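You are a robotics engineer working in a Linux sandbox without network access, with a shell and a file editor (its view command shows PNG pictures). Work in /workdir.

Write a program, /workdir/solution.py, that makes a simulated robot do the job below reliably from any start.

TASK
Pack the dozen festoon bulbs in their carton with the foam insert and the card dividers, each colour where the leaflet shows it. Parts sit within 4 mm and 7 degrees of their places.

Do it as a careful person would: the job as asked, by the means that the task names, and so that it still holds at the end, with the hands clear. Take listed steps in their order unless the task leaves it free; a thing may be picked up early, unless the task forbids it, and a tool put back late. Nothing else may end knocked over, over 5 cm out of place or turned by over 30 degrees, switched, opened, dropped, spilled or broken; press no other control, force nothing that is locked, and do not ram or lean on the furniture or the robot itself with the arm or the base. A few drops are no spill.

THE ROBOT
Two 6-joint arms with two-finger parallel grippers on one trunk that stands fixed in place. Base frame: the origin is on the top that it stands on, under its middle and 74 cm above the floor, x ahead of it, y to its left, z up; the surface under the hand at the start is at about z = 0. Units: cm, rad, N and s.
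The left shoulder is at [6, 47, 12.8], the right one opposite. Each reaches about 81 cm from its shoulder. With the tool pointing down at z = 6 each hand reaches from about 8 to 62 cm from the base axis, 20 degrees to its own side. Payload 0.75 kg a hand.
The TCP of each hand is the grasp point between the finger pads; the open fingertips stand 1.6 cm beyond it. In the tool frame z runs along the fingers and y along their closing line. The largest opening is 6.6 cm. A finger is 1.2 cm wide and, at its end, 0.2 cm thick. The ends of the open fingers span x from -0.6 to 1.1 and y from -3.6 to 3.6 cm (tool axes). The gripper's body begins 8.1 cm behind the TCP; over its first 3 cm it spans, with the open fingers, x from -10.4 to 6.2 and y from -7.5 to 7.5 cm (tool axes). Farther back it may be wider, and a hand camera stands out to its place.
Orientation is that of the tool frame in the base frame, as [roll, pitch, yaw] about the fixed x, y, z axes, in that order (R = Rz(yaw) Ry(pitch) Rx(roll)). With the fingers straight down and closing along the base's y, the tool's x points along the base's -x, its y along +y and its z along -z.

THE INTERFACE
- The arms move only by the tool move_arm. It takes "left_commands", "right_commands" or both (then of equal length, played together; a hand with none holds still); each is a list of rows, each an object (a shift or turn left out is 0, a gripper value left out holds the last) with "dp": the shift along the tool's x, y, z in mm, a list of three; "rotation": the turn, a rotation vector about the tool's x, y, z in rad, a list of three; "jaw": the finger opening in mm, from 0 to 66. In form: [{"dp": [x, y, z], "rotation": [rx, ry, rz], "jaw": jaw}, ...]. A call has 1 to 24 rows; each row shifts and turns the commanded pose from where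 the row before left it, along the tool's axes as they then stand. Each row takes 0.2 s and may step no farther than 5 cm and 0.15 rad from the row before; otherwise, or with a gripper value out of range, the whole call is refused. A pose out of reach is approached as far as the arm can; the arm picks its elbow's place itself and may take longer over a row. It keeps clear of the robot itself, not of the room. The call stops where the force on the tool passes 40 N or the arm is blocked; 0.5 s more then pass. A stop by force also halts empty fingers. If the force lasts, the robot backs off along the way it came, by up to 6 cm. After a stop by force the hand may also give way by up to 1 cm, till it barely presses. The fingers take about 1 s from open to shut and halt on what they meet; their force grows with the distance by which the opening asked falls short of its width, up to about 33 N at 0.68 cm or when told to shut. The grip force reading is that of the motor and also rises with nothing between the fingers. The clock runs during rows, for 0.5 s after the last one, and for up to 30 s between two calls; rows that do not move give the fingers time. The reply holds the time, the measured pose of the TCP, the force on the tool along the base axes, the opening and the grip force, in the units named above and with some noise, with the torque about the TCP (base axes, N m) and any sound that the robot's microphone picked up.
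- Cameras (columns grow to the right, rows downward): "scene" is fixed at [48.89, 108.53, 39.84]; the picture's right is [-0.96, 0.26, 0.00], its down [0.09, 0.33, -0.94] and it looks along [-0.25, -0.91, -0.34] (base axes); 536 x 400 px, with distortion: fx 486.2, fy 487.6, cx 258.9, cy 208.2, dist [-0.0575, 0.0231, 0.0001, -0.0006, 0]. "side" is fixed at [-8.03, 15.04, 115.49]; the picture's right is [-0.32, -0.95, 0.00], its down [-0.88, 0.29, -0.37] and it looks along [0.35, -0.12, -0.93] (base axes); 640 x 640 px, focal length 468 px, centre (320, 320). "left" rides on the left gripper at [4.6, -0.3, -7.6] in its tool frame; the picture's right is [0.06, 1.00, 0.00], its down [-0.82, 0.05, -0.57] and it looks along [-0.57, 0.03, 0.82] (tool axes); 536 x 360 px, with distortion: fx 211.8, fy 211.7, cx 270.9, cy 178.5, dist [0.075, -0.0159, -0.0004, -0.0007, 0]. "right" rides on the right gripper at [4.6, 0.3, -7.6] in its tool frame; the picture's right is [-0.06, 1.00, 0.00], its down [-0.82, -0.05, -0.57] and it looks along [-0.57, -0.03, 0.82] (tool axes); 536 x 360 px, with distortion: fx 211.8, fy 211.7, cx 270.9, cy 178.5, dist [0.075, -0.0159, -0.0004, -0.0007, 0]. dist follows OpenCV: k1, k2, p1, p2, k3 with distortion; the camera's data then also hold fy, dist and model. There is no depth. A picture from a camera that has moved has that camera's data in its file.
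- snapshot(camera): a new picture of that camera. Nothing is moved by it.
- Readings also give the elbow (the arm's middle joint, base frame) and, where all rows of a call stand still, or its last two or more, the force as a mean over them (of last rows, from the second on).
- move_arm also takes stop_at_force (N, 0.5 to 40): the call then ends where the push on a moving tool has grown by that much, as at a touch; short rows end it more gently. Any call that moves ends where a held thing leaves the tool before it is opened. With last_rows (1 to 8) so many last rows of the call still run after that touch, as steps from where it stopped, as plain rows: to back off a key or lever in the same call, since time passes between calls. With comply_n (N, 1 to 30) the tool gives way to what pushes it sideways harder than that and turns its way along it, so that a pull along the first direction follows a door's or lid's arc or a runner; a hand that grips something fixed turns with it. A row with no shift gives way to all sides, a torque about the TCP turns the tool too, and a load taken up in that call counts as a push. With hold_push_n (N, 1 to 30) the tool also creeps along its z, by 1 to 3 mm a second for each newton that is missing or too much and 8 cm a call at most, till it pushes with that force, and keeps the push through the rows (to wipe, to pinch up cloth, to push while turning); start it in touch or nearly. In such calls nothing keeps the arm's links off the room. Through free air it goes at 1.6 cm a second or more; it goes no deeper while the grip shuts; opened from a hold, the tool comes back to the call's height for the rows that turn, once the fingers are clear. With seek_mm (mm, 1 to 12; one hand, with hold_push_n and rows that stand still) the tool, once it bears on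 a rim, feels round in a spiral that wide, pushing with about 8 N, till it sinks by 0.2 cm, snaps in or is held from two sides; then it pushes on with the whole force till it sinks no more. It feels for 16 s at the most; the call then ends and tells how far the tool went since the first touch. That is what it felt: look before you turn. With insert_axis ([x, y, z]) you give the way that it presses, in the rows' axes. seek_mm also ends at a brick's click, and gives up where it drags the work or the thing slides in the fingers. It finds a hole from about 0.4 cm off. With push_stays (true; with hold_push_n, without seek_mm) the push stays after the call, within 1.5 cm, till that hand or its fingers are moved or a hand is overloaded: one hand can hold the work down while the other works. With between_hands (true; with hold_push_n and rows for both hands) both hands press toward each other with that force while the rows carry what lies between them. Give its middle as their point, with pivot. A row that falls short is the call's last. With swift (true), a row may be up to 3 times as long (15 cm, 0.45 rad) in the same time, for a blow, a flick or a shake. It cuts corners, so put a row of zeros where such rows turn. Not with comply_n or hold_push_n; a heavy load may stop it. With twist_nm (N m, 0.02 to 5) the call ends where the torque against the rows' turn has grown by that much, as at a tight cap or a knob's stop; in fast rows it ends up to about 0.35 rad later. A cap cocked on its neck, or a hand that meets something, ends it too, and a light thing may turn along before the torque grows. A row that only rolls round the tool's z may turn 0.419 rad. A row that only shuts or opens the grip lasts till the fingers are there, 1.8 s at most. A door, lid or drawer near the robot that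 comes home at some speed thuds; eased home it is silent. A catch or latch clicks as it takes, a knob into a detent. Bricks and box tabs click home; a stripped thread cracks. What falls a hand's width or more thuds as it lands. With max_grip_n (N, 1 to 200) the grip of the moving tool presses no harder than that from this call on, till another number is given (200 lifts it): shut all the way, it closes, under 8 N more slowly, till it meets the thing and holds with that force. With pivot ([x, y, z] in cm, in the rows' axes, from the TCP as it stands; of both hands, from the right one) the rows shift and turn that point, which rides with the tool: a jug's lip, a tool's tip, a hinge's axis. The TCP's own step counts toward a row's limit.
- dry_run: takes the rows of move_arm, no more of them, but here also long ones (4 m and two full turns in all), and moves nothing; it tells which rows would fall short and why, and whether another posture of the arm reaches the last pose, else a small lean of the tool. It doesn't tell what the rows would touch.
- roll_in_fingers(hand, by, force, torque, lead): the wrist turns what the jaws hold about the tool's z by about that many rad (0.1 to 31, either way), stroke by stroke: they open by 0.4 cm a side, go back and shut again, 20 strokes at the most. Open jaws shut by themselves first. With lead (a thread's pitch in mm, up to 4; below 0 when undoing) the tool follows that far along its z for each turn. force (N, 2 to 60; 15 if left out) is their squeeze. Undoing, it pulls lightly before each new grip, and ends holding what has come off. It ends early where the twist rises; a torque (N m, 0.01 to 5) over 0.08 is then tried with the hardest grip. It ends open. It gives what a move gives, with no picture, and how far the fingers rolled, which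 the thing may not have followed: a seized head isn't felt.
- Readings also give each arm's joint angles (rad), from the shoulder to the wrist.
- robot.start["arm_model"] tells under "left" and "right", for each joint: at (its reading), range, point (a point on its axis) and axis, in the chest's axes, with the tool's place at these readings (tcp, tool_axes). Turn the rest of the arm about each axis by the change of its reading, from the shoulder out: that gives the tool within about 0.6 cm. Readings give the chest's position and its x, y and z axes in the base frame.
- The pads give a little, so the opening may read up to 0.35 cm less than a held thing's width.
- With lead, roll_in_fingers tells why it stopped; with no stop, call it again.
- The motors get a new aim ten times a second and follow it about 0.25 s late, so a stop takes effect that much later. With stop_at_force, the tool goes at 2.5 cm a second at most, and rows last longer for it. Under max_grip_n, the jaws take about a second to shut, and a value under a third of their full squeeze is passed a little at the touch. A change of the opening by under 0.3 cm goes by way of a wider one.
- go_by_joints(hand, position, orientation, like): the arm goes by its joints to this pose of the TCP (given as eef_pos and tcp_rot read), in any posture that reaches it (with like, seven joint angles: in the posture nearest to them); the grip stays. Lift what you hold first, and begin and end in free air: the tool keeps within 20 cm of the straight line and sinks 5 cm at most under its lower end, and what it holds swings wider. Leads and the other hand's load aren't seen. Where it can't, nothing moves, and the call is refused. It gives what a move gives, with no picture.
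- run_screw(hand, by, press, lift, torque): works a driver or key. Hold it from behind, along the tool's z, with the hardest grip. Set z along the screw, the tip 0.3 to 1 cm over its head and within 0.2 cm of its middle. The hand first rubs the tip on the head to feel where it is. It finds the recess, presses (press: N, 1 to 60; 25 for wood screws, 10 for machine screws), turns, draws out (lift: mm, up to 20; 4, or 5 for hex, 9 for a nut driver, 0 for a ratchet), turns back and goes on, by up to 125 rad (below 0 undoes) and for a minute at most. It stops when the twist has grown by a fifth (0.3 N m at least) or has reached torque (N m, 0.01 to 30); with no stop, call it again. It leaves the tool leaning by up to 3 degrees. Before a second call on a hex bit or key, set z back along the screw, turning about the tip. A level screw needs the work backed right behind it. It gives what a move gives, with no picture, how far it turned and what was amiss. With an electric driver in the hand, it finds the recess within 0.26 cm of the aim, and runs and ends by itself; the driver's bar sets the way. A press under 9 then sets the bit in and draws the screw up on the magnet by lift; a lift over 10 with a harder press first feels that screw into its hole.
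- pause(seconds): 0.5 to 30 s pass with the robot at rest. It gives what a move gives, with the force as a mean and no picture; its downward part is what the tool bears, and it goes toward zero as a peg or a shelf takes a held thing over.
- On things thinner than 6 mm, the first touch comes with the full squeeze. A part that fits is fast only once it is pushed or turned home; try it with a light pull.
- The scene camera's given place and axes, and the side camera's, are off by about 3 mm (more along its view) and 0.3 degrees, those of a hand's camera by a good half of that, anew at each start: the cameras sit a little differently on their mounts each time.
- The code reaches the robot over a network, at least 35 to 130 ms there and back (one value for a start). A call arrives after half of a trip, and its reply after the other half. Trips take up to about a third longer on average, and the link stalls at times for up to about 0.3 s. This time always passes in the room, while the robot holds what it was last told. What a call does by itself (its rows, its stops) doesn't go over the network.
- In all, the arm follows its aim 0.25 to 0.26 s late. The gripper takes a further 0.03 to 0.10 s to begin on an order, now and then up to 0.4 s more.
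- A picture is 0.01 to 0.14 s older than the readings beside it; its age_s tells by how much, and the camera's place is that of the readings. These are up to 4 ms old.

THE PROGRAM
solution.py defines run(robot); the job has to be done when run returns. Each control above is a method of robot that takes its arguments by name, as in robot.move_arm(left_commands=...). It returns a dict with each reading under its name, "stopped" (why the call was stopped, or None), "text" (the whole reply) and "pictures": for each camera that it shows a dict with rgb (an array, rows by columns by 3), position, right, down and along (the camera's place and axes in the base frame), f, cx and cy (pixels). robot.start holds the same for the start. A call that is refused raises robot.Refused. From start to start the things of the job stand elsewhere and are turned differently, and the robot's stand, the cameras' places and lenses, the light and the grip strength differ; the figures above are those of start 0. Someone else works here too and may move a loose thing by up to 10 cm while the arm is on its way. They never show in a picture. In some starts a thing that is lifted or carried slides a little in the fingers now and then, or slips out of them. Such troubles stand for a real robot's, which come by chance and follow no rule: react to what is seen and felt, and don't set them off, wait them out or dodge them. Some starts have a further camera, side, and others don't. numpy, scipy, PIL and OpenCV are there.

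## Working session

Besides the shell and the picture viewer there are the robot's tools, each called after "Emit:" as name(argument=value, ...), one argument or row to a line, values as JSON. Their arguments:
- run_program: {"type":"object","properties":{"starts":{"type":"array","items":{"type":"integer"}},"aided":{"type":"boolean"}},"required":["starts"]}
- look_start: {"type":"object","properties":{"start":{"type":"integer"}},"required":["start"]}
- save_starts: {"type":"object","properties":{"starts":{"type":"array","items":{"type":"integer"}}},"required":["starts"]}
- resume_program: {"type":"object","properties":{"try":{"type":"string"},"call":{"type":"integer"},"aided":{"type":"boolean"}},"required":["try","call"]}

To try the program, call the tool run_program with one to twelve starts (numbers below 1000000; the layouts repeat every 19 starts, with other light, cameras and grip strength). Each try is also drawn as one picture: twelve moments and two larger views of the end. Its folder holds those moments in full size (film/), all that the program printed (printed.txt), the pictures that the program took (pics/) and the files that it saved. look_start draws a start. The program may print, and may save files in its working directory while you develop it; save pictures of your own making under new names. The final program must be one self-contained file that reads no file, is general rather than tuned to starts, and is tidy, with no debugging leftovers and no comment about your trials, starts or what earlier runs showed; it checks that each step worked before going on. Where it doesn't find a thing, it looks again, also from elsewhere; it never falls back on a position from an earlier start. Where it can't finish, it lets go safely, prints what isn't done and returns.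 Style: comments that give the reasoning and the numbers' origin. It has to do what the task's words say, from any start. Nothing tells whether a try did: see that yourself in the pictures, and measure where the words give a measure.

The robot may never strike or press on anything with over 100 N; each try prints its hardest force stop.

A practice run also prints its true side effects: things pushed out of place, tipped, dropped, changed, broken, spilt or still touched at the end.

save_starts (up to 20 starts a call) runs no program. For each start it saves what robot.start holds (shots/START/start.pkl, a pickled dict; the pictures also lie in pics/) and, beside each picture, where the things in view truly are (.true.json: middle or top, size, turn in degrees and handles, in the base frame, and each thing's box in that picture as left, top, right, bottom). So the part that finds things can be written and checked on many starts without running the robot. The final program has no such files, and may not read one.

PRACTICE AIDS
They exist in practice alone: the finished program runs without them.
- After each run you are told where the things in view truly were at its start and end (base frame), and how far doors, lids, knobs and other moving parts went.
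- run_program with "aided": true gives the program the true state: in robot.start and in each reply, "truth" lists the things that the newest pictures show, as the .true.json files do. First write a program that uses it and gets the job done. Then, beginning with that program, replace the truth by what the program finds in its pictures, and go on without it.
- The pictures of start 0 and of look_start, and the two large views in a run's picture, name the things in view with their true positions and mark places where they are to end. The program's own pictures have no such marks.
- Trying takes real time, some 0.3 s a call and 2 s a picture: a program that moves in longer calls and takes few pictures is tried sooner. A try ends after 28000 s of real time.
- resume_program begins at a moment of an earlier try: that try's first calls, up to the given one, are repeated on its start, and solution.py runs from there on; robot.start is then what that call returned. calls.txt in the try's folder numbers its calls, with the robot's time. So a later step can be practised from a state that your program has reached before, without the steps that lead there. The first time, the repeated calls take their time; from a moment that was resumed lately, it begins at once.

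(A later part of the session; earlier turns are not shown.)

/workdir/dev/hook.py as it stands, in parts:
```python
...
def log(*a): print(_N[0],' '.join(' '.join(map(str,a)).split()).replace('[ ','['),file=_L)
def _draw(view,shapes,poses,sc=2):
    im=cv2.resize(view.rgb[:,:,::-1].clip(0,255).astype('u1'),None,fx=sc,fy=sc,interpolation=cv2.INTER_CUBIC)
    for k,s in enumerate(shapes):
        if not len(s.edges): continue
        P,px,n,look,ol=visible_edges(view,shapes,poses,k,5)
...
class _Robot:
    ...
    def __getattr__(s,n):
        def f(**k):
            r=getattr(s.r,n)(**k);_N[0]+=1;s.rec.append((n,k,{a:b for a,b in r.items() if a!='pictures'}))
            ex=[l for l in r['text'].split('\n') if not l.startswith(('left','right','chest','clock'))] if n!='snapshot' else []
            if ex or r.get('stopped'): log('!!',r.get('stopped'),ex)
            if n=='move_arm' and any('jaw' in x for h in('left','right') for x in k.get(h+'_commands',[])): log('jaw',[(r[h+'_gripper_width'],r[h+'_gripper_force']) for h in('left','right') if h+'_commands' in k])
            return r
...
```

```bash
cd /workdir; cat dev/g.py | head -40; for s in 20 24 27 32; do echo == $s; grep -E "TROUBLE in (pack|recover)|!!|SLID|BLOCKED" runs/014_start$s/log.txt | cut -c1-170; done
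```

```text
import pickle,json,glob,numpy as np,cv2
def start(i): return pickle.load(open(f'/workdir/shots/{i}/start.pkl','rb'))
def truth(i):
    T={}
    for f in glob.glob(f'/workdir/shots/{i}/pics/*.true.json'):
        for t in json.load(open(f))['things']: T[(t['name'],tuple(t['centre']))]=t
    return [T[k] for k in sorted(T)]
def loadpic(f):
    d=json.load(open(f.replace('.png','.json'))); d['rgb']=cv2.imread(f)[:,:,::-1].copy(); return d
def proj(p,X):
    X=np.asarray(X,float);R=np.array([p['right'],p['down'],p['along']]);c=(X-p['position'])@R.T
    x=c[...,0]/c[...,2];y=c[...,1]/c[...,2];k1,k2,p1,p2,k3=p.get('dist',[0]*5);r=x*x+y*y;g=1+k1*r+k2*r*r+k3*r**3
    return np.stack([p['f']*(x*g+2*p1*x*y+p2*(r+2*x*x))+p['cx'],p.get('fy',p['f'])*(y*g+p1*(r+2*y*y)+2*p2*x*y)+p['cy']],-1)
def ortho(p,x0,x1,y0,y1,z,res):
    xs=np.arange(x1,x0,-res);ys=np.arange(y1,y0,-res)
    X,Y=np.meshgrid(xs,ys,indexing='ij');uv=proj(p,np.stack([X,Y,X*0+z],-1)).astype('f4')
    return cv2.remap(p['rgb'],uv[...,0],uv[...,1],cv2.INTER_CUBIC)[:,:,::-1].copy()
def origin(i):
    c=min([t['centre'] for t in truth(i) if t['name']=='long divider'],key=lambda c:c[1]); return np.array([c[0],c[1]-21.,0])
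== 20
231 SLID short divider 0.84 0.26 0.00 -0.05 / -0.3 0.0 0.1 proud 0.04
305 SLID red bulb 0.74 0.07 -0.01 -0.13 / -1.7 -1.8 1.2 proud 1.22
392 SLID yellow bulb 0.77 0.17 0.00 -0.21 / 0.6 -8.5 -0.1 proud 10.35
430 SLID green bulb 0.72 0.10 0.01 -0.16 / -0.1 -7.0 -0.4 proud 10.09
509 SLID green bulb 0.49 0.09 0.00 -0.00 / -0.1 -8.2 -0.3 proud 1.54
533 SLID blue bulb 0.65 0.04 0.01 -0.08 / 0.2 -3.7 0.1 proud 3.25
676 TROUBLE in pack_bulb the red bulb is not between the fingers
708 TROUBLE in pack_bulb the red bulb is not between the fingers
739 TROUBLE in pack_bulb the red bulb is not between the fingers
770 TROUBLE in pack_bulb the red bulb is not between the fingers
801 TROUBLE in pack_bulb the red bulb is not between the fingers
832 TROUBLE in pack_bulb the red bulb is not between the fingers
860 TROUBLE in pack_bulb the blue bulb is not between the fingers
891 TROUBLE in pack_bulb the blue bulb is not between the fingers
922 TROUBLE in pack_bulb the blue bulb is not between the fingers
953 TROUBLE in pack_bulb the blue bulb is not between the fingers
984 TROUBLE in pack_bulb the blue bulb is not between the fingers
1015 TROUBLE in pack_bulb the blue bulb is not between the fingers
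1021 !! stopped in row 24 (right hand): the arm was blocked (upper arm on something outside); the commanded pose is now the measured one ['the right upper arm leant on so
1021 TROUBLE in pack_bulb the right arm was stopped: stopped in row 24 (right hand): the arm was blocked (upper arm on something outside); the commanded pose is now the m
1022 !! None ['the right upper arm leant on something, up to 8 N', 'hardest press of base, trunk or arm so far: 46 N', 'stops so far: 1']
1024 !! None ['hardest press of base, trunk or arm so far: 46 N', 'stops so far: 1']
1025 !! None ['hardest press of base, trunk or arm so far: 46 N', 'stops so far: 1']
1026 !! None ['hardest press of base, trunk or arm so far: 46 N', 'stops so far: 1']
1028 !! None ['hardest press of base, trunk or arm so far: 46 N', 'stops so far: 1']
1029 !! None ['hardest press of base, trunk or arm so far: 46 N', 'stops so far: 1']
1030 !! None ['hardest press of base, trunk or arm so far: 46 N', 'stops so far: 1']
1031 !! None ['hardest press of base, trunk or arm so far: 46 N', 'stops so far: 1']
1033 !! None ['hardest press of base, trunk or arm so far: 46 N', 'stops so far: 1']
1034 !! None ['hardest press of base, trunk or arm so far: 46 N', 'stops so far: 1']
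1035 !! None ['hardest press of base, trunk or arm so far: 46 N', 'stops so far: 1']
1037 !! None ['hardest press of base, trunk or arm so far: 46 N', 'stops so far: 1']
1038 !! None ['the right upper arm leant on something, up to 33 N', 'hardest press of base, trunk or arm so far: 46 N', 'stops so far: 1']
1039 !! None ['the right upper arm leant on something, up to 34 N', 'hardest press of base, trunk or arm so far: 46 N', 'stops so far: 1']
1042 !! None ['hardest press of base, trunk or arm so far: 46 N', 'stops so far: 1']
1044 !! None ['hardest press of base, trunk or arm so far: 46 N', 'stops so far: 1']
1045 !! None ['hardest press of base, trunk or arm so far: 46 N', 'stops so far: 1']
1046 !! None ['hardest press of base, trunk or arm so far: 46 N', 'stops so far: 1']
1047 SLID green bulb 0.49 -0.45 0.00 0.37 / 0.2 7.7 0.0 proud 1.94
1048 !! None ['hardest press of base, trunk or arm so far: 46 N', 'stops so far: 1']
1049 !! None ['hardest press of base, trunk or arm so far: 46 N', 'stops so far: 1']
1050 !! None ['hardest press of base, trunk or arm so far: 46 N', 'stops so far: 1']
1051 !! None ['hardest press of base, trunk or arm so far: 46 N', 'stops so far: 1']
1054 !! None ['hardest press of base, trunk or arm so far: 46 N', 'stops so far: 1']
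1055 !! None ['hardest press of base, trunk or arm so far: 46 N', 'stops so far: 1']
1056 !! None ['hardest press of base, trunk or arm so far: 46 N', 'stops so far: 1']
== 24
350 SLID red bulb 0.48 0.05 0.02 0.06 / -0.1 -5.5 -0.2 proud 1.19
378 SLID yellow bulb 0.67 0.06 -0.00 -0.13 / -0.3 -5.3 0.0 proud 10.41
653 TROUBLE in pack_bulb the red bulb is not where it was
656 TROUBLE in pack_bulb there is no room to grip the red bulb
658 TROUBLE in pack_bulb no red bulb is within reach
658 TROUBLE in pack_bulb no red bulb is within reach
658 TROUBLE in pack_bulb no red bulb is within reach
718 SLID green bulb 0.84 -0.06 -0.00 0.04 / -0.3 -6.8 0.1 proud 2.02
== 27
404 TROUBLE in pack_bulb the red bulb is not home
434 SLID red bulb 0.59 -1.04 0.00 -0.91 / -0.0 -0.3 -0.1 proud 5.00
443 BLOCKED
444 SLID red bulb 0.52 -0.44 -0.01 -0.63 / -0.2 -0.6 0.3 proud 4.16
444 TROUBLE in pack_bulb the red bulb did not enter its hole
461 TROUBLE in pack_bulb the red bulb is not where it was
485 SLID red bulb 0.73 0.55 -0.02 -1.01 / -0.3 -6.8 0.2 proud 4.16
493 BLOCKED
494 SLID red bulb 0.60 0.25 -0.01 -0.97 / -0.4 1.1 -0.3 proud 4.02
494 TROUBLE in pack_bulb the red bulb did not enter its hole
508 SLID red bulb 1.00 -0.19 0.01 -0.15 / -0.5 -8.1 -0.3 proud 1.16
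612 SLID blue bulb 0.85 0.12 -0.05 -0.11 / -0.9 -14.4 -0.6 proud 1.70
612 TROUBLE in pack_bulb the blue bulb did not enter its hole
619 SLID blue bulb 0.71 -0.01 0.07 0.10 / 0.7 12.9 0.4 proud 10.42
667 TROUBLE in pack_bulb the blue bulb is not where it was
706 TROUBLE in pack_bulb the red bulb is not where it was
709 TROUBLE in pack_bulb there is no room to grip the red bulb
773 TROUBLE in pack_bulb the red bulb is not between the fingers
785 TROUBLE in pack_bulb the red bulb is not where it was
816 TROUBLE in pack_bulb the red bulb is not between the fingers
845 !! stopped in row 11 (right hand): the force on the tool passed its limit at 40 N (the readings are from after the stop); the commanded pose is now the measured one [
845 TROUBLE in pack_bulb the right arm was stopped: stopped in row 11 (right hand): the force on the tool passed its limit at 40 N (the readings are from after the stop);
846 !! None ['stops so far: 1, the hardest at 40 N']
847 !! None ['stops so far: 1, the hardest at 40 N']
848 !! None ['stops so far: 1, the hardest at 40 N']
849 !! None ['stops so far: 1, the hardest at 40 N']
850 !! None ['stops so far: 1, the hardest at 40 N']
851 !! None ['stops so far: 1, the hardest at 40 N']
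853 !! None ['stops so far: 1, the hardest at 40 N']
854 !! None ['stops so far: 1, the hardest at 40 N']
855 !! None ['stops so far: 1, the hardest at 40 N']
856 !! None ['stops so far: 1, the hardest at 40 N']
857 !! None ['stops so far: 1, the hardest at 40 N']
859 !! None ['stops so far: 1, the hardest at 40 N']
860 !! None ['stops so far: 1, the hardest at 40 N']
861 !! None ['stops so far: 1, the hardest at 40 N']
862 !! None ['stops so far: 1, the hardest at 40 N']
863 !! None ['stops so far: 1, the hardest at 40 N']
864 !! None ['stops so far: 1, the hardest at 40 N']
866 !! None ['stops so far: 1, the hardest at 40 N']
867 !! None ['stops so far: 1, the hardest at 40 N']
868 !! None ['stops so far: 1, the hardest at 40 N']
869 !! None ['stops so far: 1, the hardest at 40 N']
870 !! None ['stops so far: 1, the hardest at 40 N']
871 !! None ['stops so far: 1, the hardest at 40 N']
872 !! None ['stops so far: 1, the hardest at 40 N']
874 !! None ['stops so far: 1, the hardest at 40 N']
875 !! None ['stops so far: 1, the hardest at 40 N']
876 !! None ['stops so far: 1, the hardest at 40 N']
877 !! None ['stops so far: 1, the hardest at 40 N']
880 !! None ['stops so far: 1, the hardest at 40 N']
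881 !! None ['stops so far: 1, the hardest at 40 N']
882 !! None ['stops so far: 1, the hardest at 40 N']
884 !! None ['stops so far: 1, the hardest at 40 N']
885 !! None ['stops so far: 1, the hardest at 40 N']
886 !! None ['stops so far: 1, the hardest at 40 N']
887 !! None ['stops so far: 1, the hardest at 40 N']
889 !! None ['stops so far: 1, the hardest at 40 N']
890 !! None ['stops so far: 1, the hardest at 40 N']
891 !! None ['stops so far: 1, the hardest at 40 N']
892 !! None ['stops so far: 1, the hardest at 40 N']
895 !! None ['stops so far: 1, the hardest at 40 N']
896 !! None ['stops so far: 1, the hardest at 40 N']
898 !! None ['stops so far: 1, the hardest at 40 N']
899 !! None ['stops so far: 1, the hardest at 40 N']
900 !! None ['stops so far: 1, the hardest at 40 N']
902 !! None ['stops so far: 1, the hardest at 40 N']
903 !! None ['stops so far: 1, the hardest at 40 N']
904 !! None ['stops so far: 1, the hardest at 40 N']
905 !! None ['stops so far: 1, the hardest at 40 N']
907 !! None ['stops so far: 1, the hardest at 40 N']
909 !! None ['stops so far: 1, the hardest at 40 N']
910 !! None ['stops so far: 1, the hardest at 40 N']
911 !! None ['stops so far: 1, the hardest at 40 N']
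912 !! None ['stops so far: 1, the hardest at 40 N']
915 !! None ['stops so far: 1, the hardest at 40 N']
917 !! None ['stops so far: 1, the hardest at 40 N']
918 !! None ['stops so far: 1, the hardest at 40 N']
919 !! None ['stops so far: 1, the hardest at 40 N']
920 !! None ['stops so far: 1, the hardest at 40 N']
921 !! None ['stops so far: 1, the hardest at 40 N']
923 !! None ['stops so far: 1, the hardest at 40 N']
924 !! None ['stops so far: 1, the hardest at 40 N']
925 !! None ['stops so far: 1, the hardest at 40 N']
926 !! None ['stops so far: 1, the hardest at 40 N']
929 !! None ['stops so far: 1, the hardest at 40 N']
930 !! None ['stops so far: 1, the hardest at 40 N']
931 !! None ['stops so far: 1, the hardest at 40 N']
932 !! None ['stops so far: 1, the hardest at 40 N']
933 !! None ['stops so far: 1, the hardest at 40 N']
934 !! None ['stops so far: 1, the hardest at 40 N']
935 TROUBLE in pack_bulb the red bulb is not where it was
936 !! None ['stops so far: 1, the hardest at 40 N']
937 !! None ['stops so far: 1, the hardest at 40 N']
937 TROUBLE in pack_bulb no red bulb is within reach
937 TROUBLE in pack_bulb no red bulb is within reach
937 TROUBLE in pack_bulb no red bulb is within reach
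937 TROUBLE in pack_bulb no red bulb is within reach
937 TROUBLE in pack_bulb no red bulb is within reach
938 !! None ['stops so far: 1, the hardest at 40 N']
939 !! None ['stops so far: 1, the hardest at 40 N']
941 !! None ['stops so far: 1, the hardest at 40 N']
942 !! None ['stops so far: 1, the hardest at 40 N']
943 !! None ['stops so far: 1, the hardest at 40 N']
944 !! None ['stops so far: 1, the hardest at 40 N']
945 !! None ['stops so far: 1, the hardest at 40 N']
947 !! None ['stops so far: 1, the hardest at 40 N']
948 !! None ['stops so far: 1, the hardest at 40 N']
949 !! None ['stops so far: 1, the hardest at 40 N']
950 !! None ['stops so far: 1, the hardest at 40 N']
952 !! None ['stops so far: 1, the hardest at 40 N']
954 !! None ['stops so far: 1, the hardest at 40 N']
955 !! None ['stops so far: 1, the hardest at 40 N']
956 !! None ['stops so far: 1, the hardest at 40 N']
957 !! None ['stops so far: 1, the hardest at 40 N']
958 !! None ['stops so far: 1, the hardest at 40 N']
959 !! None ['stops so far: 1, the hardest at 40 N']
962 !! None ['stops so far: 1, the hardest at 40 N']
963 !! None ['stops so far: 1, the hardest at 40 N']
964 !! None ['stops so far: 1, the hardest at 40 N']
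964 BLOCKED
965 !! None ['stops so far: 1, the hardest at 40 N']
966 !! None ['stops so far: 1, the hardest at 40 N']
967 !! None ['stops so far: 1, the hardest at 40 N']
968 !! None ['stops so far: 1, the hardest at 40 N']
969 !! None ['stops so far: 1, the hardest at 40 N']
970 !! None ['stops so far: 1, the hardest at 40 N']
972 !! None ['stops so far: 1, the hardest at 40 N']
973 !! None ['stops so far: 1, the hardest at 40 N']
974 !! None ['stops so far: 1, the hardest at 40 N']
976 !! None ['stops so far: 1, the hardest at 40 N']
977 !! None ['stops so far: 1, the hardest at 40 N']
979 !! None ['stops so far: 1, the hardest at 40 N']
981 !! None ['stops so far: 1, the hardest at 40 N']
982 !! None ['stops so far: 1, the hardest at 40 N']
983 !! None ['stops so far: 1, the hardest at 40 N']
984 !! None ['stops so far: 1, the hardest at 40 N']
987 !! None ['stops so far: 1, the hardest at 40 N']
988 !! None ['stops so far: 1, the hardest at 40 N']
990 !! None ['stops so far: 1, the hardest at 40 N']
991 !! None ['stops so far: 1, the hardest at 40 N']
992 !! None ['stops so far: 1, the hardest at 40 N']
993 !! None ['stops so far: 1, the hardest at 40 N']
994 !! None ['stops so far: 1, the hardest at 40 N']
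996 !! None ['stops so far: 1, the hardest at 40 N']
997 !! None ['stops so far: 1, the hardest at 40 N']
998 !! None ['stops so far: 1, the hardest at 40 N']
999 !! None ['stops so far: 1, the hardest at 40 N']
1002 !! None ['stops so far: 1, the hardest at 40 N']
1003 !! None ['stops so far: 1, the hardest at 40 N']
1004 !! None ['stops so far: 1, the hardest at 40 N']
1005 !! None ['stops so far: 1, the hardest at 40 N']
1007 !! None ['stops so far: 1, the hardest at 40 N']
1008 !! None ['stops so far: 1, the hardest at 40 N']
1009 !! None ['stops so far: 1, the hardest at 40 N']
1010 !! None ['stops so far: 1, the hardest at 40 N']
1011 !! None ['stops so far: 1, the hardest at 40 N']
1012 !! None ['stops so far: 1, the hardest at 40 N']
1013 !! None ['stops so far: 1, the hardest at 40 N']
1015 !! None ['stops so far: 1, the hardest at 40 N']
1016 !! None ['stops so far: 1, the hardest at 40 N']
1017 !! None ['stops so far: 1, the hardest at 40 N']
1018 !! None ['stops so far: 1, the hardest at 40 N']
1019 !! None ['stops so far: 1, the hardest at 40 N']
1020 !! None ['stops so far: 1, the hardest at 40 N']
1021 TROUBLE in pack_bulb the green bulb is not where it was
1022 !! None ['stops so far: 1, the hardest at 40 N']
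1023 !! None ['stops so far: 1, the hardest at 40 N']
1024 !! None ['stops so far: 1, the hardest at 40 N']
1025 !! None ['stops so far: 1, the hardest at 40 N']
1026 !! None ['stops so far: 1, the hardest at 40 N']
1028 !! None ['stops so far: 1, the hardest at 40 N']
< truncated lines 249-466 >
...['hardest press of base, trunk or arm so far: 45 N', 'stops so far: 1']
693 !! None ['hardest press of base, trunk or arm so far: 45 N', 'stops so far: 1']
694 !! None ['hardest press of base, trunk or arm so far: 45 N', 'stops so far: 1']
696 !! None ['hardest press of base, trunk or arm so far: 45 N', 'stops so far: 1']
697 !! None ['hardest press of base, trunk or arm so far: 45 N', 'stops so far: 1']
698 !! None ['hardest press of base, trunk or arm so far: 45 N', 'stops so far: 1']
699 !! None ['hardest press of base, trunk or arm so far: 45 N', 'stops so far: 1']
700 !! None ['hardest press of base, trunk or arm so far: 45 N', 'stops so far: 1']
701 !! None ['hardest press of base, trunk or arm so far: 45 N', 'stops so far: 1']
702 !! None ['hardest press of base, trunk or arm so far: 45 N', 'stops so far: 1']
703 !! None ['hardest press of base, trunk or arm so far: 45 N', 'stops so far: 1']
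704 !! None ['hardest press of base, trunk or arm so far: 45 N', 'stops so far: 1']
706 !! None ['hardest press of base, trunk or arm so far: 45 N', 'stops so far: 1']
707 !! None ['hardest press of base, trunk or arm so far: 45 N', 'stops so far: 1']
708 !! None ['hardest press of base, trunk or arm so far: 45 N', 'stops so far: 1']
709 !! None ['hardest press of base, trunk or arm so far: 45 N', 'stops so far: 1']
712 !! None ['hardest press of base, trunk or arm so far: 45 N', 'stops so far: 1']
713 !! None ['hardest press of base, trunk or arm so far: 45 N', 'stops so far: 1']
714 !! None ['hardest press of base, trunk or arm so far: 45 N', 'stops so far: 1']
715 !! None ['hardest press of base, trunk or arm so far: 45 N', 'stops so far: 1']
716 !! None ['hardest press of base, trunk or arm so far: 45 N', 'stops so far: 1']
718 !! None ['hardest press of base, trunk or arm so far: 45 N', 'stops so far: 1']
719 !! None ['hardest press of base, trunk or arm so far: 45 N', 'stops so far: 1']
721 !! None ['hardest press of base, trunk or arm so far: 45 N', 'stops so far: 1']
722 !! None ['hardest press of base, trunk or arm so far: 45 N', 'stops so far: 1']
724 !! None ['hardest press of base, trunk or arm so far: 45 N', 'stops so far: 1']
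726 !! None ['hardest press of base, trunk or arm so far: 45 N', 'stops so far: 1']
727 !! None ['hardest press of base, trunk or arm so far: 45 N', 'stops so far: 1']
728 !! None ['hardest press of base, trunk or arm so far: 45 N', 'stops so far: 1']
729 !! None ['hardest press of base, trunk or arm so far: 45 N', 'stops so far: 1']
730 !! None ['hardest press of base, trunk or arm so far: 45 N', 'stops so far: 1']
731 !! None ['hardest press of base, trunk or arm so far: 45 N', 'stops so far: 1']
732 !! None ['hardest press of base, trunk or arm so far: 45 N', 'stops so far: 1']
733 !! None ['hardest press of base, trunk or arm so far: 45 N', 'stops so far: 1']
734 !! None ['hardest press of base, trunk or arm so far: 45 N', 'stops so far: 1']
735 !! None ['hardest press of base, trunk or arm so far: 45 N', 'stops so far: 1']
738 !! None ['hardest press of base, trunk or arm so far: 45 N', 'stops so far: 1']
739 !! None ['hardest press of base, trunk or arm so far: 45 N', 'stops so far: 1']
740 !! None ['hardest press of base, trunk or arm so far: 45 N', 'stops so far: 1']
741 !! None ['hardest press of base, trunk or arm so far: 45 N', 'stops so far: 1']
742 !! None ['hardest press of base, trunk or arm so far: 45 N', 'stops so far: 1']
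743 !! None ['hardest press of base, trunk or arm so far: 45 N', 'stops so far: 1']
744 !! None ['hardest press of base, trunk or arm so far: 45 N', 'stops so far: 1']
745 !! None ['hardest press of base, trunk or arm so far: 45 N', 'stops so far: 1']
746 !! None ['hardest press of base, trunk or arm so far: 45 N', 'stops so far: 1']
748 !! None ['hardest press of base, trunk or arm so far: 45 N', 'stops so far: 1']
749 !! None ['hardest press of base, trunk or arm so far: 45 N', 'stops so far: 1']
750 !! None ['hardest press of base, trunk or arm so far: 45 N', 'stops so far: 1']
752 !! None ['hardest press of base, trunk or arm so far: 45 N', 'stops so far: 1']
753 !! None ['hardest press of base, trunk or arm so far: 45 N', 'stops so far: 1']
754 !! None ['hardest press of base, trunk or arm so far: 45 N', 'stops so far: 1']
755 !! None ['hardest press of base, trunk or arm so far: 45 N', 'stops so far: 1']
756 !! None ['hardest press of base, trunk or arm so far: 45 N', 'stops so far: 1']
757 !! None ['hardest press of base, trunk or arm so far: 45 N', 'stops so far: 1']
759 !! None ['hardest press of base, trunk or arm so far: 45 N', 'stops so far: 1']
761 !! None ['hardest press of base, trunk or arm so far: 45 N', 'stops so far: 1']
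762 !! None ['hardest press of base, trunk or arm so far: 45 N', 'stops so far: 1']
763 !! None ['hardest press of base, trunk or arm so far: 45 N', 'stops so far: 1']
764 !! None ['hardest press of base, trunk or arm so far: 45 N', 'stops so far: 1']
767 !! None ['hardest press of base, trunk or arm so far: 45 N', 'stops so far: 1']
768 !! None ['hardest press of base, trunk or arm so far: 45 N', 'stops so far: 1']
770 !! None ['hardest press of base, trunk or arm so far: 45 N', 'stops so far: 1']
771 !! None ['hardest press of base, trunk or arm so far: 45 N', 'stops so far: 1']
772 !! None ['hardest press of base, trunk or arm so far: 45 N', 'stops so far: 1']
773 !! None ['hardest press of base, trunk or arm so far: 45 N', 'stops so far: 1']
774 !! None ['hardest press of base, trunk or arm so far: 45 N', 'stops so far: 1']
775 !! None ['hardest press of base, trunk or arm so far: 45 N', 'stops so far: 1']
776 !! None ['hardest press of base, trunk or arm so far: 45 N', 'stops so far: 1']
777 !! None ['hardest press of base, trunk or arm so far: 45 N', 'stops so far: 1']
779 !! None ['hardest press of base, trunk or arm so far: 45 N', 'stops so far: 1']
780 !! None ['hardest press of base, trunk or arm so far: 45 N', 'stops so far: 1']
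781 !! None ['hardest press of base, trunk or arm so far: 45 N', 'stops so far: 1']
782 !! None ['hardest press of base, trunk or arm so far: 45 N', 'stops so far: 1']
785 !! None ['hardest press of base, trunk or arm so far: 45 N', 'stops so far: 1']
786 !! None ['hardest press of base, trunk or arm so far: 45 N', 'stops so far: 1']
788 !! None ['hardest press of base, trunk or arm so far: 45 N', 'stops so far: 1']
789 !! None ['hardest press of base, trunk or arm so far: 45 N', 'stops so far: 1']
790 !! None ['hardest press of base, trunk or arm so far: 45 N', 'stops so far: 1']
791 !! None ['hardest press of base, trunk or arm so far: 45 N', 'stops so far: 1']
793 !! None ['hardest press of base, trunk or arm so far: 45 N', 'stops so far: 1']
794 !! None ['hardest press of base, trunk or arm so far: 45 N', 'stops so far: 1']
795 !! None ['hardest press of base, trunk or arm so far: 45 N', 'stops so far: 1']
796 !! None ['hardest press of base, trunk or arm so far: 45 N', 'stops so far: 1']
798 !! None ['hardest press of base, trunk or arm so far: 45 N', 'stops so far: 1']
799 !! None ['hardest press of base, trunk or arm so far: 45 N', 'stops so far: 1']
800 !! None ['hardest press of base, trunk or arm so far: 45 N', 'stops so far: 1']
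801 !! None ['hardest press of base, trunk or arm so far: 45 N', 'stops so far: 1']
803 !! None ['hardest press of base, trunk or arm so far: 45 N', 'stops so far: 1']
804 !! None ['hardest press of base, trunk or arm so far: 45 N', 'stops so far: 1']
805 !! None ['hardest press of base, trunk or arm so far: 45 N', 'stops so far: 1']
806 !! None ['hardest press of base, trunk or arm so far: 45 N', 'stops so far: 1']
809 !! None ['hardest press of base, trunk or arm so far: 45 N', 'stops so far: 1']
810 !! None ['hardest press of base, trunk or arm so far: 45 N', 'stops so far: 1']
812 !! None ['hardest press of base, trunk or arm so far: 45 N', 'stops so far: 1']
813 !! None ['hardest press of base, trunk or arm so far: 45 N', 'stops so far: 1']
814 !! None ['hardest press of base, trunk or arm so far: 45 N', 'stops so far: 1']
815 !! None ['hardest press of base, trunk or arm so far: 45 N', 'stops so far: 1']
816 !! None ['hardest press of base, trunk or arm so far: 45 N', 'stops so far: 1']
818 !! None ['hardest press of base, trunk or arm so far: 45 N', 'stops so far: 1']
819 !! None ['hardest press of base, trunk or arm so far: 45 N', 'stops so far: 1']
820 !! None ['hardest press of base, trunk or arm so far: 45 N', 'stops so far: 1']
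821 !! None ['hardest press of base, trunk or arm so far: 45 N', 'stops so far: 1']
824 !! None ['hardest press of base, trunk or arm so far: 45 N', 'stops so far: 1']
825 TROUBLE in pack_bulb the green bulb is not where it was
826 !! None ['hardest press of base, trunk or arm so far: 45 N', 'stops so far: 1']
827 !! None ['hardest press of base, trunk or arm so far: 45 N', 'stops so far: 1']
828 !! None ['hardest press of base, trunk or arm so far: 45 N', 'stops so far: 1']
829 !! None ['hardest press of base, trunk or arm so far: 45 N', 'stops so far: 1']
831 !! None ['hardest press of base, trunk or arm so far: 45 N', 'stops so far: 1']
832 !! None ['hardest press of base, trunk or arm so far: 45 N', 'stops so far: 1']
833 !! None ['hardest press of base, trunk or arm so far: 45 N', 'stops so far: 1']
834 !! None ['hardest press of base, trunk or arm so far: 45 N', 'stops so far: 1']
835 !! None ['hardest press of base, trunk or arm so far: 45 N', 'stops so far: 1']
836 !! None ['hardest press of base, trunk or arm so far: 45 N', 'stops so far: 1']
837 !! None ['hardest press of base, trunk or arm so far: 45 N', 'stops so far: 1']
838 !! None ['hardest press of base, trunk or arm so far: 45 N', 'stops so far: 1']
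839 !! None ['hardest press of base, trunk or arm so far: 45 N', 'stops so far: 1']
840 !! None ['hardest press of base, trunk or arm so far: 45 N', 'stops so far: 1']
841 !! None ['hardest press of base, trunk or arm so far: 45 N', 'stops so far: 1']
842 !! None ['hardest press of base, trunk or arm so far: 45 N', 'stops so far: 1']
843 !! None ['hardest press of base, trunk or arm so far: 45 N', 'stops so far: 1']
844 !! None ['hardest press of base, trunk or arm so far: 45 N', 'stops so far: 1']
845 !! None ['hardest press of base, trunk or arm so far: 45 N', 'stops so far: 1']
846 !! None ['hardest press of base, trunk or arm so far: 45 N', 'stops so far: 1']
848 !! None ['hardest press of base, trunk or arm so far: 45 N', 'stops so far: 1']
849 !! None ['hardest press of base, trunk or arm so far: 45 N', 'stops so far: 1']
850 !! None ['hardest press of base, trunk or arm so far: 45 N', 'stops so far: 1']
851 !! None ['hardest press of base, trunk or arm so far: 45 N', 'stops so far: 1']
852 !! None ['hardest press of base, trunk or arm so far: 45 N', 'stops so far: 1']
853 !! None ['hardest press of base, trunk or arm so far: 45 N', 'stops so far: 1']
854 !! None ['hardest press of base, trunk or arm so far: 45 N', 'stops so far: 1']
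855 !! None ['hardest press of base, trunk or arm so far: 45 N', 'stops so far: 1']
856 !! None ['hardest press of base, trunk or arm so far: 45 N', 'stops so far: 1']
857 !! None ['hardest press of base, trunk or arm so far: 45 N', 'stops so far: 1']
858 !! None ['hardest press of base, trunk or arm so far: 45 N', 'stops so far: 1']
859 !! None ['hardest press of base, trunk or arm so far: 45 N', 'stops so far: 1']
860 !! None ['hardest press of base, trunk or arm so far: 45 N', 'stops so far: 1']
861 !! None ['hardest press of base, trunk or arm so far: 45 N', 'stops so far: 1']
862 !! None ['hardest press of base, trunk or arm so far: 45 N', 'stops so far: 1']
864 !! None ['hardest press of base, trunk or arm so far: 45 N', 'stops so far: 1']
865 !! None ['hardest press of base, trunk or arm so far: 45 N', 'stops so far: 1']
866 !! None ['hardest press of base, trunk or arm so far: 45 N', 'stops so far: 1']
867 !! None ['hardest press of base, trunk or arm so far: 45 N', 'stops so far: 1']
868 !! None ['hardest press of base, trunk or arm so far: 45 N', 'stops so far: 1']
869 !! None ['hardest press of base, trunk or arm so far: 45 N', 'stops so far: 1']
870 !! None ['hardest press of base, trunk or arm so far: 45 N', 'stops so far: 1']
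871 !! None ['hardest press of base, trunk or arm so far: 45 N', 'stops so far: 1']
872 !! None ['hardest press of base, trunk or arm so far: 45 N', 'stops so far: 1']
873 !! None ['hardest press of base, trunk or arm so far: 45 N', 'stops so far: 1']
874 !! None ['hardest press of base, trunk or arm so far: 45 N', 'stops so far: 1']
875 !! None ['hardest press of base, trunk or arm so far: 45 N', 'stops so far: 1']
876 !! None ['hardest press of base, trunk or arm so far: 45 N', 'stops so far: 1']
877 !! None ['hardest press of base, trunk or arm so far: 45 N', 'stops so far: 1']
878 !! None ['hardest press of base, trunk or arm so far: 45 N', 'stops so far: 1']
879 !! None ['hardest press of base, trunk or arm so far: 45 N', 'stops so far: 1']
879 TROUBLE in pack_bulb the green bulb is not between the fingers
880 !! None ['hardest press of base, trunk or arm so far: 45 N', 'stops so far: 1']
881 !! None ['hardest press of base, trunk or arm so far: 45 N', 'stops so far: 1']
882 !! None ['hardest press of base, trunk or arm so far: 45 N', 'stops so far: 1']
883 !! None ['hardest press of base, trunk or arm so far: 45 N', 'stops so far: 1']
884 !! None ['hardest press of base, trunk or arm so far: 45 N', 'stops so far: 1']
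885 !! None ['hardest press of base, trunk or arm so far: 45 N', 'stops so far: 1']
887 !! None ['hardest press of base, trunk or arm so far: 45 N', 'stops so far: 1']
888 !! None ['hardest press of base, trunk or arm so far: 45 N', 'stops so far: 1']
889 !! None ['hardest press of base, trunk or arm so far: 45 N', 'stops so far: 1']
890 !! None ['hardest press of base, trunk or arm so far: 45 N', 'stops so far: 1']
891 !! None ['hardest press of base, trunk or arm so far: 45 N', 'stops so far: 1']
892 !! None ['hardest press of base, trunk or arm so far: 45 N', 'stops so far: 1']
893 !! None ['hardest press of base, trunk or arm so far: 45 N', 'stops so far: 1']
894 TROUBLE in pack_bulb there is no room to grip the green bulb
895 !! None ['hardest press of base, trunk or arm so far: 45 N', 'stops so far: 1']
896 !! None ['hardest press of base, trunk or arm so far: 45 N', 'stops so far: 1']
896 TROUBLE in pack_bulb the right arm finds no free way
896 TROUBLE in pack_bulb the right arm finds no free way
896 TROUBLE in pack_bulb the right arm finds no free way
897 !! None ['hardest press of base, trunk or arm so far: 45 N', 'stops so far: 1']
898 !! None ['hardest press of base, trunk or arm so far: 45 N', 'stops so far: 1']
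899 !! None ['hardest press of base, trunk or arm so far: 45 N', 'stops so far: 1']
900 !! None ['hardest press of base, trunk or arm so far: 45 N', 'stops so far: 1']
901 !! None ['hardest press of base, trunk or arm so far: 45 N', 'stops so far: 1']
```

```bash
cd /workdir; sed -i "s/not l.startswith(('left','right','chest','clock'))/not l.startswith(('left','right','chest','clock','hardest','stops so'))/" dev/hook.py
for s in 20 24 27 32; do sed -i -E "/\!\! None \['(hardest|stops so)/d" runs/014_start$s/log.txt; done
cat > dev/tr.sh <<'E'
#!/bin/bash
# summary of troubles in runs with this prefix
for d in /workdir/runs/$1*; do echo "== $(basename $d) $(tail -1 $d/printed.txt)"; grep -E "TROUBLE in (pack|recover|find|tidy)|!!|BLOCKED|Traceback$2" $d/log.txt | cut -c1-130 | head -${3:-14}; done
E
chmod +x dev/tr.sh; dev/tr.sh 014_start32 '|SLID' 30; awk '$1>=656 && $1<=680' runs/014_start20/log.txt | cut -c1-190
```

```text
== 014_start32 calls 901 real 1603 s
327 BLOCKED
398 SLID yellow bulb 0.68 0.05 0.01 -0.13 / 0.4 -2.8 -0.2 proud 10.72
405 BLOCKED
406 TROUBLE in pack_bulb the yellow bulb did not enter its hole
427 !! stopped in row 22 (right hand): the arm was blocked (upper arm on something outside); the commanded pose is now the measure
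427 TROUBLE in pack_bulb the right arm was stopped: stopped in row 22 (right hand): the arm was blocked (upper arm on something ou
518 SLID green bulb 0.90 0.08 0.03 -0.08 / 1.4 -13.7 1.0 proud 1.20
518 TROUBLE in pack_bulb the green bulb did not enter its hole
581 SLID blue bulb 0.69 0.15 0.03 -0.21 / 0.7 -7.7 -0.3 proud 10.36
584 SLID blue bulb 0.55 -0.13 -0.00 0.12 / -0.2 -6.7 -0.1 proud 3.21
825 TROUBLE in pack_bulb the green bulb is not where it was
879 TROUBLE in pack_bulb the green bulb is not between the fingers
894 TROUBLE in pack_bulb there is no room to grip the green bulb
896 TROUBLE in pack_bulb the right arm finds no free way
896 TROUBLE in pack_bulb the right arm finds no free way
896 TROUBLE in pack_bulb the right arm finds no free way
656 FIT le+ri ca72 tr52 lo88 lo87 sh60 sh59 sh52 fo0 ye86 | left -3.08 20.74 21.43 / -179.0 48.0 100.4 d[-0.01 -0.01 0.01] 0.0 | yello -6.19 9.27 5.98 / 0.0 -0.0 -18.1 d[0.03 0.08 0.01] 0.0
656 SEAT yellow bulb 0.00 0.08 0.01 / -0.0 -0.0 0.0
656 > recover t=1038
656 > rise left t=1038
656 > rise right t=1038
656 > pack_bulb t=1038
656 > survey t=1038
656 > take_bulb 0 t=1038
656 > watch right 1.0 t=1039
656 > take right red bulb 5.5 3.2 t=1039
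656 > travel right t=1039
658 mv right 35 dq [13.3 6.74 -21.13 -25.32 12.16 18.52] dp [0.14 -0.32 0.43] F [5.4 3. 2.7] w 6.59
659 FIT ri ca67 tr100 lo36 lo40 sh32 sh39 sh35 re88 | right -19.42 -43.04 15.31 / 179.8 21.0 -105.5 d[-0.03 0.01 0.01] 0.1 | red b -18.25 -39.90 5.30 / 0.0 -0.0 -0.5 d[0.07 0.22 -0.35] 0.0
660 mv right 7 dq [8.96 22.99 -1.22 -8.52 -12.49 3.4 ] dp [0.16 -0.02 -0.28] F [-2.1 -0.9 4.7] w 6.59
660 steer 1 miss [0.13 -0.04 -0.3 ] max 0.34 F [-2.1 -0.9 4.7]
661 jaw [(5.5, 0.0)]
662 FIT ri ca63 tr100 lo50 lo40 sh50 sh33 re86 | right -18.75 -41.20 9.88 / -179.7 20.8 -105.5 d[-0.02 0.01 0. ] 0.1 | red b -18.26 -39.92 5.37 / 0.0 -0.0 -0.5 d[-0.01 -0.01 0.08] 0.0
663 mv right 5 dq [108.39 139.72 67.36 13.98 -215.38 34.24] dp [0.53 1.25 -3.45] F [-1.1 -2.2 3.9] w 5.5
664 mv right 4 dq [131.1 141.01 66.3 8.84 -252.5 39.7 ] dp [1.11 1.5 -3.39] F [0.8 2.2 -3.6] w 5.5
665 mv right 4 dq [133.01 160.74 75.33 3.73 -260.93 36.39] dp [0.97 1.38 -3.93] F [-1.9 -2.7 3.8] w 5.5
666 mv right 5 dq [133.07 162.49 73.27 -1.23 -258.35 36.56] dp [0.98 1.3 -3.92] F [-1.3 -1.8 4.7] w 5.5
667 mv right 5 dq [140.24 165. 72.33 -3.23 -259.79 44.61] dp [0.97 1.35 -3.93] F [-1.7 -2.6 3.6] w 5.5
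668 mv right 5 dq [139.78 159.69 73.84 0.08 -261.17 43.04] dp [0.97 1.4 -3.89] F [-2.4 -3.1 4.3] w 5.5
668 steer 6 miss [0.95 1.28 -3.94] max 4.27 F [-2.4 -3.1 4.3]
669 FIT ri ca65 tr100 lo36 lo40 sh47 sh20 re90 | right -19.21 -41.18 9.95 / 179.3 21.5 -106.5 d[-0. 0.01 -0.01] 0.0 | red b -18.26 -39.92 5.37 / 0.0 -0.0 -0.5 d[-0. -0.01 -0. ] 0.0
670 mv right 5 dq [143.39 163.19 75.79 -0.16 -262.65 44.68] dp [0.91 1.42 -3.99] F [-3.4 -2.8 3.6] w 5.5
671 mv right 5 dq [171.03 183.27 85.37 -3.43 -298.04 63.18] dp [1.09 1.66 -4.49] F [-1.8 -1.7 4. ] w 5.5
672 mv right 6 dq [168.85 179.44 87.06 -1.58 -295.95 61.12] dp [1.03 1.66 -4.49] F [-2.2 -2.3 3.3] w 5.5
673 mv right 6 dq [167.24 177.68 86.28 -1.74 -293.03 60.41] dp [1.01 1.64 -4.45] F [-2.3 -2.6 4.1] w 5.5
674 mv right 6 dq [166.99 183.35 84.74 -1.01 -296.23 59.63] dp [1.1 1.66 -4.46] F [-3.3 -1.8 4.2] w 5.5
675 mv right 6 dq [158.98 177.24 87.29 2.29 -294.81 52.88] dp [1.08 1.62 -4.45] F [-1.4 -2.5 4.4] w 5.5
675 steer 6 miss [1.06 1.49 -4.51] max 4.88 F [-1.4 -2.5 4.4]
676 jaw [(0.0, 5.6)]
676 TROUBLE in take the red bulb is not between the fingers
676 TROUBLE in take_bulb the red bulb is not between the fingers
676 TROUBLE in pack_bulb the red bulb is not between the fingers
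676 > recover t=1064
676 > rise left t=1064
677 jaw [(0.61, 0.0)]
677 > rise right t=1065
678 mv right 7 dq [256.72 70.53 130.48 -54.5 -233.87 173.79] dp [0.73 1.72 -4.85] F [-1.8 3.1 -4.6] w 0.61
679 mv right 4 dq [233.18 31.76 130.21 -44.88 -224.99 143.93] dp [0.68 1.73 -4.37] F [-2.2 -1.4 3.8] w 0.61
680 jaw [(6.55, 0.0)]
680 > pack_bulb t=1068
680 > survey t=1068
680 > travel left t=1068
```

```bash
cd /workdir; python3 - <<'E'
import pickle
r=pickle.load(open('runs/014_start20/rec.pkl','rb'))
for n in (663,):
    print(r[n-1][2]['text']); print([k for k in r[n-1][2]])
print(r[1020][2]['text'])
r=pickle.load(open('runs/014_start32/rec.pkl','rb'))
print(r[426][2]['text'])
E
awk '$1>=836 && $1<=861' runs/014_start20/log.txt | cut -c1-190;  grep bench runs/014_start{20,32}/log.txt | tail -5
```

```text
clock: 977.5
left_eef_pos: [32.97, 23.76, 21.63]
left_tcp_rot: [-3.105, 0.852, 1.744]
left_ft_force: [0.1, -0.4, 0.1]
left_ft_torque: [0.02, 0.03, -0.01]
left_gripper_width: 6.59
left_gripper_force: 0.0
left_joint angles: [0.321, -0.272, 0.0, 2.131, 0.899, 1.051, -1.473]
left_elbow: [3.8, 47.7, 43.3]
right_eef_pos: [17.36, -38.45, 9.35]
right_tcp_rot: [-3.133, 0.317, -1.781]
right_ft_force: [-1.1, -2.2, 3.9]
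right_ft_torque: [-0.07, 0.18, 0.14]
right_gripper_width: 5.5
right_gripper_force: 0.1
right_joint angles: [0.246, -0.845, 0.0, 2.716, 0.309, 1.138, -1.225]
right_elbow: [-11.9, -51.5, 37.2]
right hand out of reach, approached as far as the arm can: row 2 (row 2: the arm would meet the robot's body; short by 0.8 cm and 0.0 rad)
right joints allow a turn about the tool's z of: [1.047, 0.0]
chest position: [0.01, 0.01, 12.8]
chest axes: [[1.0, 0.0, 0.0], [0.0, 1.0, 0.0], [0.0, 0.0, 1.0]]
['stopped', 'text', 'clock', 'left_eef_pos', 'left_tcp_rot', 'left_ft_force', 'left_ft_torque', 'left_gripper_width', 'left_gripper_force', 'left_joint angles', 'left_elbow', 'right_eef_pos', 'right_tcp_rot', 'right_ft_force', 'right_ft_torque', 'right_gripper_width', 'right_gripper_force', 'right_joint angles', 'right_elbow', 'right hand out of reach, approached as far as the arm can', "right joints allow a turn about the tool's z of", 'chest position', 'chest axes', 'truth']
clock: 1765.6
left_eef_pos: [24.86, 21.22, 21.8]
left_tcp_rot: [-3.131, 0.843, 2.131]
left_ft_force: [1.6, 0.1, -0.1]
left_ft_torque: [0.08, 0.07, 0.0]
left_gripper_width: 6.59
left_gripper_force: 0.1
left_joint angles: [0.864, -0.611, 0.0, 2.372, 0.229, 0.555, -0.293]
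left_elbow: [-2.0, 56.38, 40.8]
right_eef_pos: [18.97, -30.98, 21.29]
right_tcp_rot: [3.039, 0.159, 0.331]
right_ft_force: [-1.5, -3.1, -3.0]
right_ft_torque: [-0.01, 0.02, 0.01]
right_gripper_width: 6.59
right_gripper_force: 0.0
right_joint angles: [0.894, -0.38, 0.0, 2.016, -0.003, 1.693, -2.588]
right_elbow: [2.48, -51.41, 42.91]
right joints allow a turn about the tool's z of: [5.585, -0.349]
the right upper arm leant on something, up to 46 N
chest position: [0.01, 0.01, 12.8]
chest axes: [[1.0, 0.0, 0.0], [0.0, 1.0, -0.0001], [0.0, 0.0001, 1.0]]
hardest press of base, trunk or arm so far: 46 N
stops so far: 1
stopped in row 24 (right hand): the arm was blocked (upper arm on something outside); the commanded pose is now the measured one
clock: 642.7
left_eef_pos: [25.06, 16.4, 21.93]
left_tcp_rot: [-3.076, 0.86, 2.207]
left_ft_force: [0.5, 1.0, -0.7]
left_ft_torque: [0.02, 0.0, -0.02]
left_gripper_width: 6.59
left_gripper_force: 0.1
left_joint angles: [1.007, -0.468, 0.0, 2.286, 0.026, 0.463, 0.023]
left_elbow: [1.6, 53.91, 42.31]
right_eef_pos: [12.48, -23.26, 15.31]
right_tcp_rot: [-3.133, 0.33, -1.855]
right_ft_force: [-0.7, -0.1, -0.2]
right_ft_torque: [0.05, -0.07, 0.01]
right_gripper_width: 6.59
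right_gripper_force: 0.0
right_joint angles: [1.319, -0.562, 0.0, 2.374, -0.023, 1.002, 0.044]
right_elbow: [3.32, -57.6, 41.39]
right joints allow a turn about the tool's z of: [2.967, -2.967]
the right upper arm leant on something, up to 45 N
chest position: [0.01, 0.0, 12.78]
chest axes: [[1.0, 0.0, 0.0], [0.0, 1.0, 0.0], [0.0, 0.0, 1.0]]
hardest press of base, trunk or arm so far: 45 N
stops so far: 1
stopped in row 22 (right hand): the arm was blocked (upper arm on something outside); the commanded pose is now the measured one
836 jaw [(6.57, 0.1)]
836 > pack_bulb t=1298
836 > survey t=1298
836 > take_bulb 3 t=1298
836 > watch right 1.0 t=1299
836 > take right blue bulb 5.5 3.2 t=1299
836 > travel right t=1299
837 mv right 19 dq [37.91 56.76 81.69 -24.85 -145.07 25.6 ] dp [0.64 1.55 -4.72] F [-6.1 -2.5 -2.4] w 6.57
838 FIT ri ca97 tr100 bl91 | right 13.61 -35.46 20.40 / 178.8 20.0 -151.3 d[-0.02 0.03 -0.02] 0.1 | blue 17.30 -32.19 5.42 / 0.0 -0.0 -0.5 d[0.06 0.11 -0.23] 0.0
839 mv right 12 dq [31.26 93.24 35.46 -12.87 -130.52 24.33] dp [0.92 1.64 -4.99] F [2.2 0.3 2.2] w 6.57
840 mv right 6 dq [31.32 94.34 30.72 -11.78 -124.17 28.08] dp [0.92 1.66 -4.91] F [1.5 0. 3.1] w 6.57
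841 mv right 6 dq [31.78 89.71 38.08 -9.9 -131.68 26.69] dp [0.85 1.69 -4.9 ] F [1.3 -1. 3.6] w 6.57
842 mv right 6 dq [31.71 95.76 28.43 -11.31 -125.23 28.36] dp [0.99 1.71 -4.89] F [1.2 1.5 3.4] w 6.57
843 mv right 6 dq [33.21 93.97 34.08 -12.1 -129.2 31.01] dp [0.9 1.74 -4.98] F [2.4 -0.2 4.1] w 6.57
844 mv right 6 dq [31.89 92.34 35.27 -10.96 -129.6 28.28] dp [0.89 1.69 -4.94] F [1.6 0.4 3.3] w 6.57
844 steer 6 miss [0.92 1.63 -4.95] max 5.31 F [1.6 0.4 3.3]
845 jaw [(5.48, 0.0)]
846 FIT ri tr98 bl91 | right 15.17 -34.48 14.68 / 179.7 20.1 -150.5 d[-0.04 0.02 -0.01] 0.0 | blue 17.32 -32.16 5.40 / 0.0 -0.0 -0.5 d[0.02 0.04 -0.02] 0.0
847 mv right 10 dq [23.37 103.59 16.78 -5.34 -124.17 15.99] dp [0.96 1.42 -5.01] F [-6.3 -3.2 -0.6] w 5.48
848 mv right 6 dq [23.69 109.99 9.5 -6.48 -121.32 18.07] dp [1.09 1.47 -5.1 ] F [1.1 0.2 3.2] w 5.48
849 mv right 6 dq [26.7 109.73 6.72 -7.73 -118.41 21.81] dp [1.07 1.6 -5.01] F [1.8 -0.3 3.6] w 5.48
850 mv right 6 dq [24.44 109.13 7.99 -6.84 -118.97 19.11] dp [1.08 1.5 -5.02] F [0.6 -0.3 3.1] w 5.48
851 mv right 6 dq [24.83 105.72 10.12 -7.19 -119.86 18.86] dp [1.04 1.5 -4.92] F [0.7 -1. 3.9] w 5.48
852 mv right 6 dq [27.03 106.57 13.96 -9.96 -120.88 24.18] dp [0.93 1.53 -5.09] F [2. -0.1 2.8] w 5.48
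852 steer 6 miss [0.96 1.47 -5.09] max 5.40 F [2. -0.1 2.8]
853 FIT ri tr100 bl91 | right 16.38 -33.59 11.13 / 179.7 20.2 -150.5 d[-0.01 0.01 -0.01] 0.1 | blue 17.31 -32.16 5.42 / 0.0 -0.0 -0.5 d[-0.02 -0. 0.02] 0.0
854 mv right 6 dq [26.26 108.25 9.88 -10.15 -118.26 22.85] dp [1.01 1.51 -5.04] F [1.7 -0.2 2.5] w 5.48
855 mv right 6 dq [26.05 108.13 2.49 -9.56 -111.54 24.56] dp [1.09 1.54 -4.82] F [0.8 -0.3 2.7] w 5.48
856 mv right 6 dq [24.83 104.96 16.08 -5.06 -124.46 13.8 ] dp [0.96 1.5 -5.05] F [-4.9 -2.7 0.1] w 5.48
857 mv right 6 dq [25.18 110.09 6.36 -6.48 -119.13 14.2 ] dp [1.11 1.56 -5. ] F [1.3 0.8 3.1] w 5.48
858 mv right 6 dq [26.47 108.7 6.34 -10.08 -116.39 17.58] dp [1.06 1.55 -4.95] F [1.5 0.1 2.7] w 5.48
859 mv right 6 dq [26.69 108.6 9.72 -8.69 -118.13 21.55] dp [0.99 1.56 -5.06] F [1.6 0.2 3.1] w 5.48
859 steer 6 miss [1.02 1.49 -5.06] max 5.39 F [1.6 0.2 3.1]
860 jaw [(0.0, 7.6)]
860 TROUBLE in take the blue bulb is not between the fingers
860 TROUBLE in take_bulb the blue bulb is not between the fingers
860 TROUBLE in pack_bulb the blue bulb is not between the fingers
860 > recover t=1329
860 > rise left t=1329
861 jaw [(0.61, 0.0)]
861 > rise right t=1330
runs/014_start20/log.txt:1056 END bench [-0. 0. 0. -0. 0. -0.]
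runs/014_start20/log.txt:1056 bench [36.23 2.94 -0. -0. 0. 0.48]
runs/014_start32/log.txt:0 > find_bench t=0
runs/014_start32/log.txt:901 END bench [-0. -0. 0. -0. 0. 0.]
runs/014_start32/log.txt:901 bench [35.83 -1.77 -0. -0. 0. 0.35]
```

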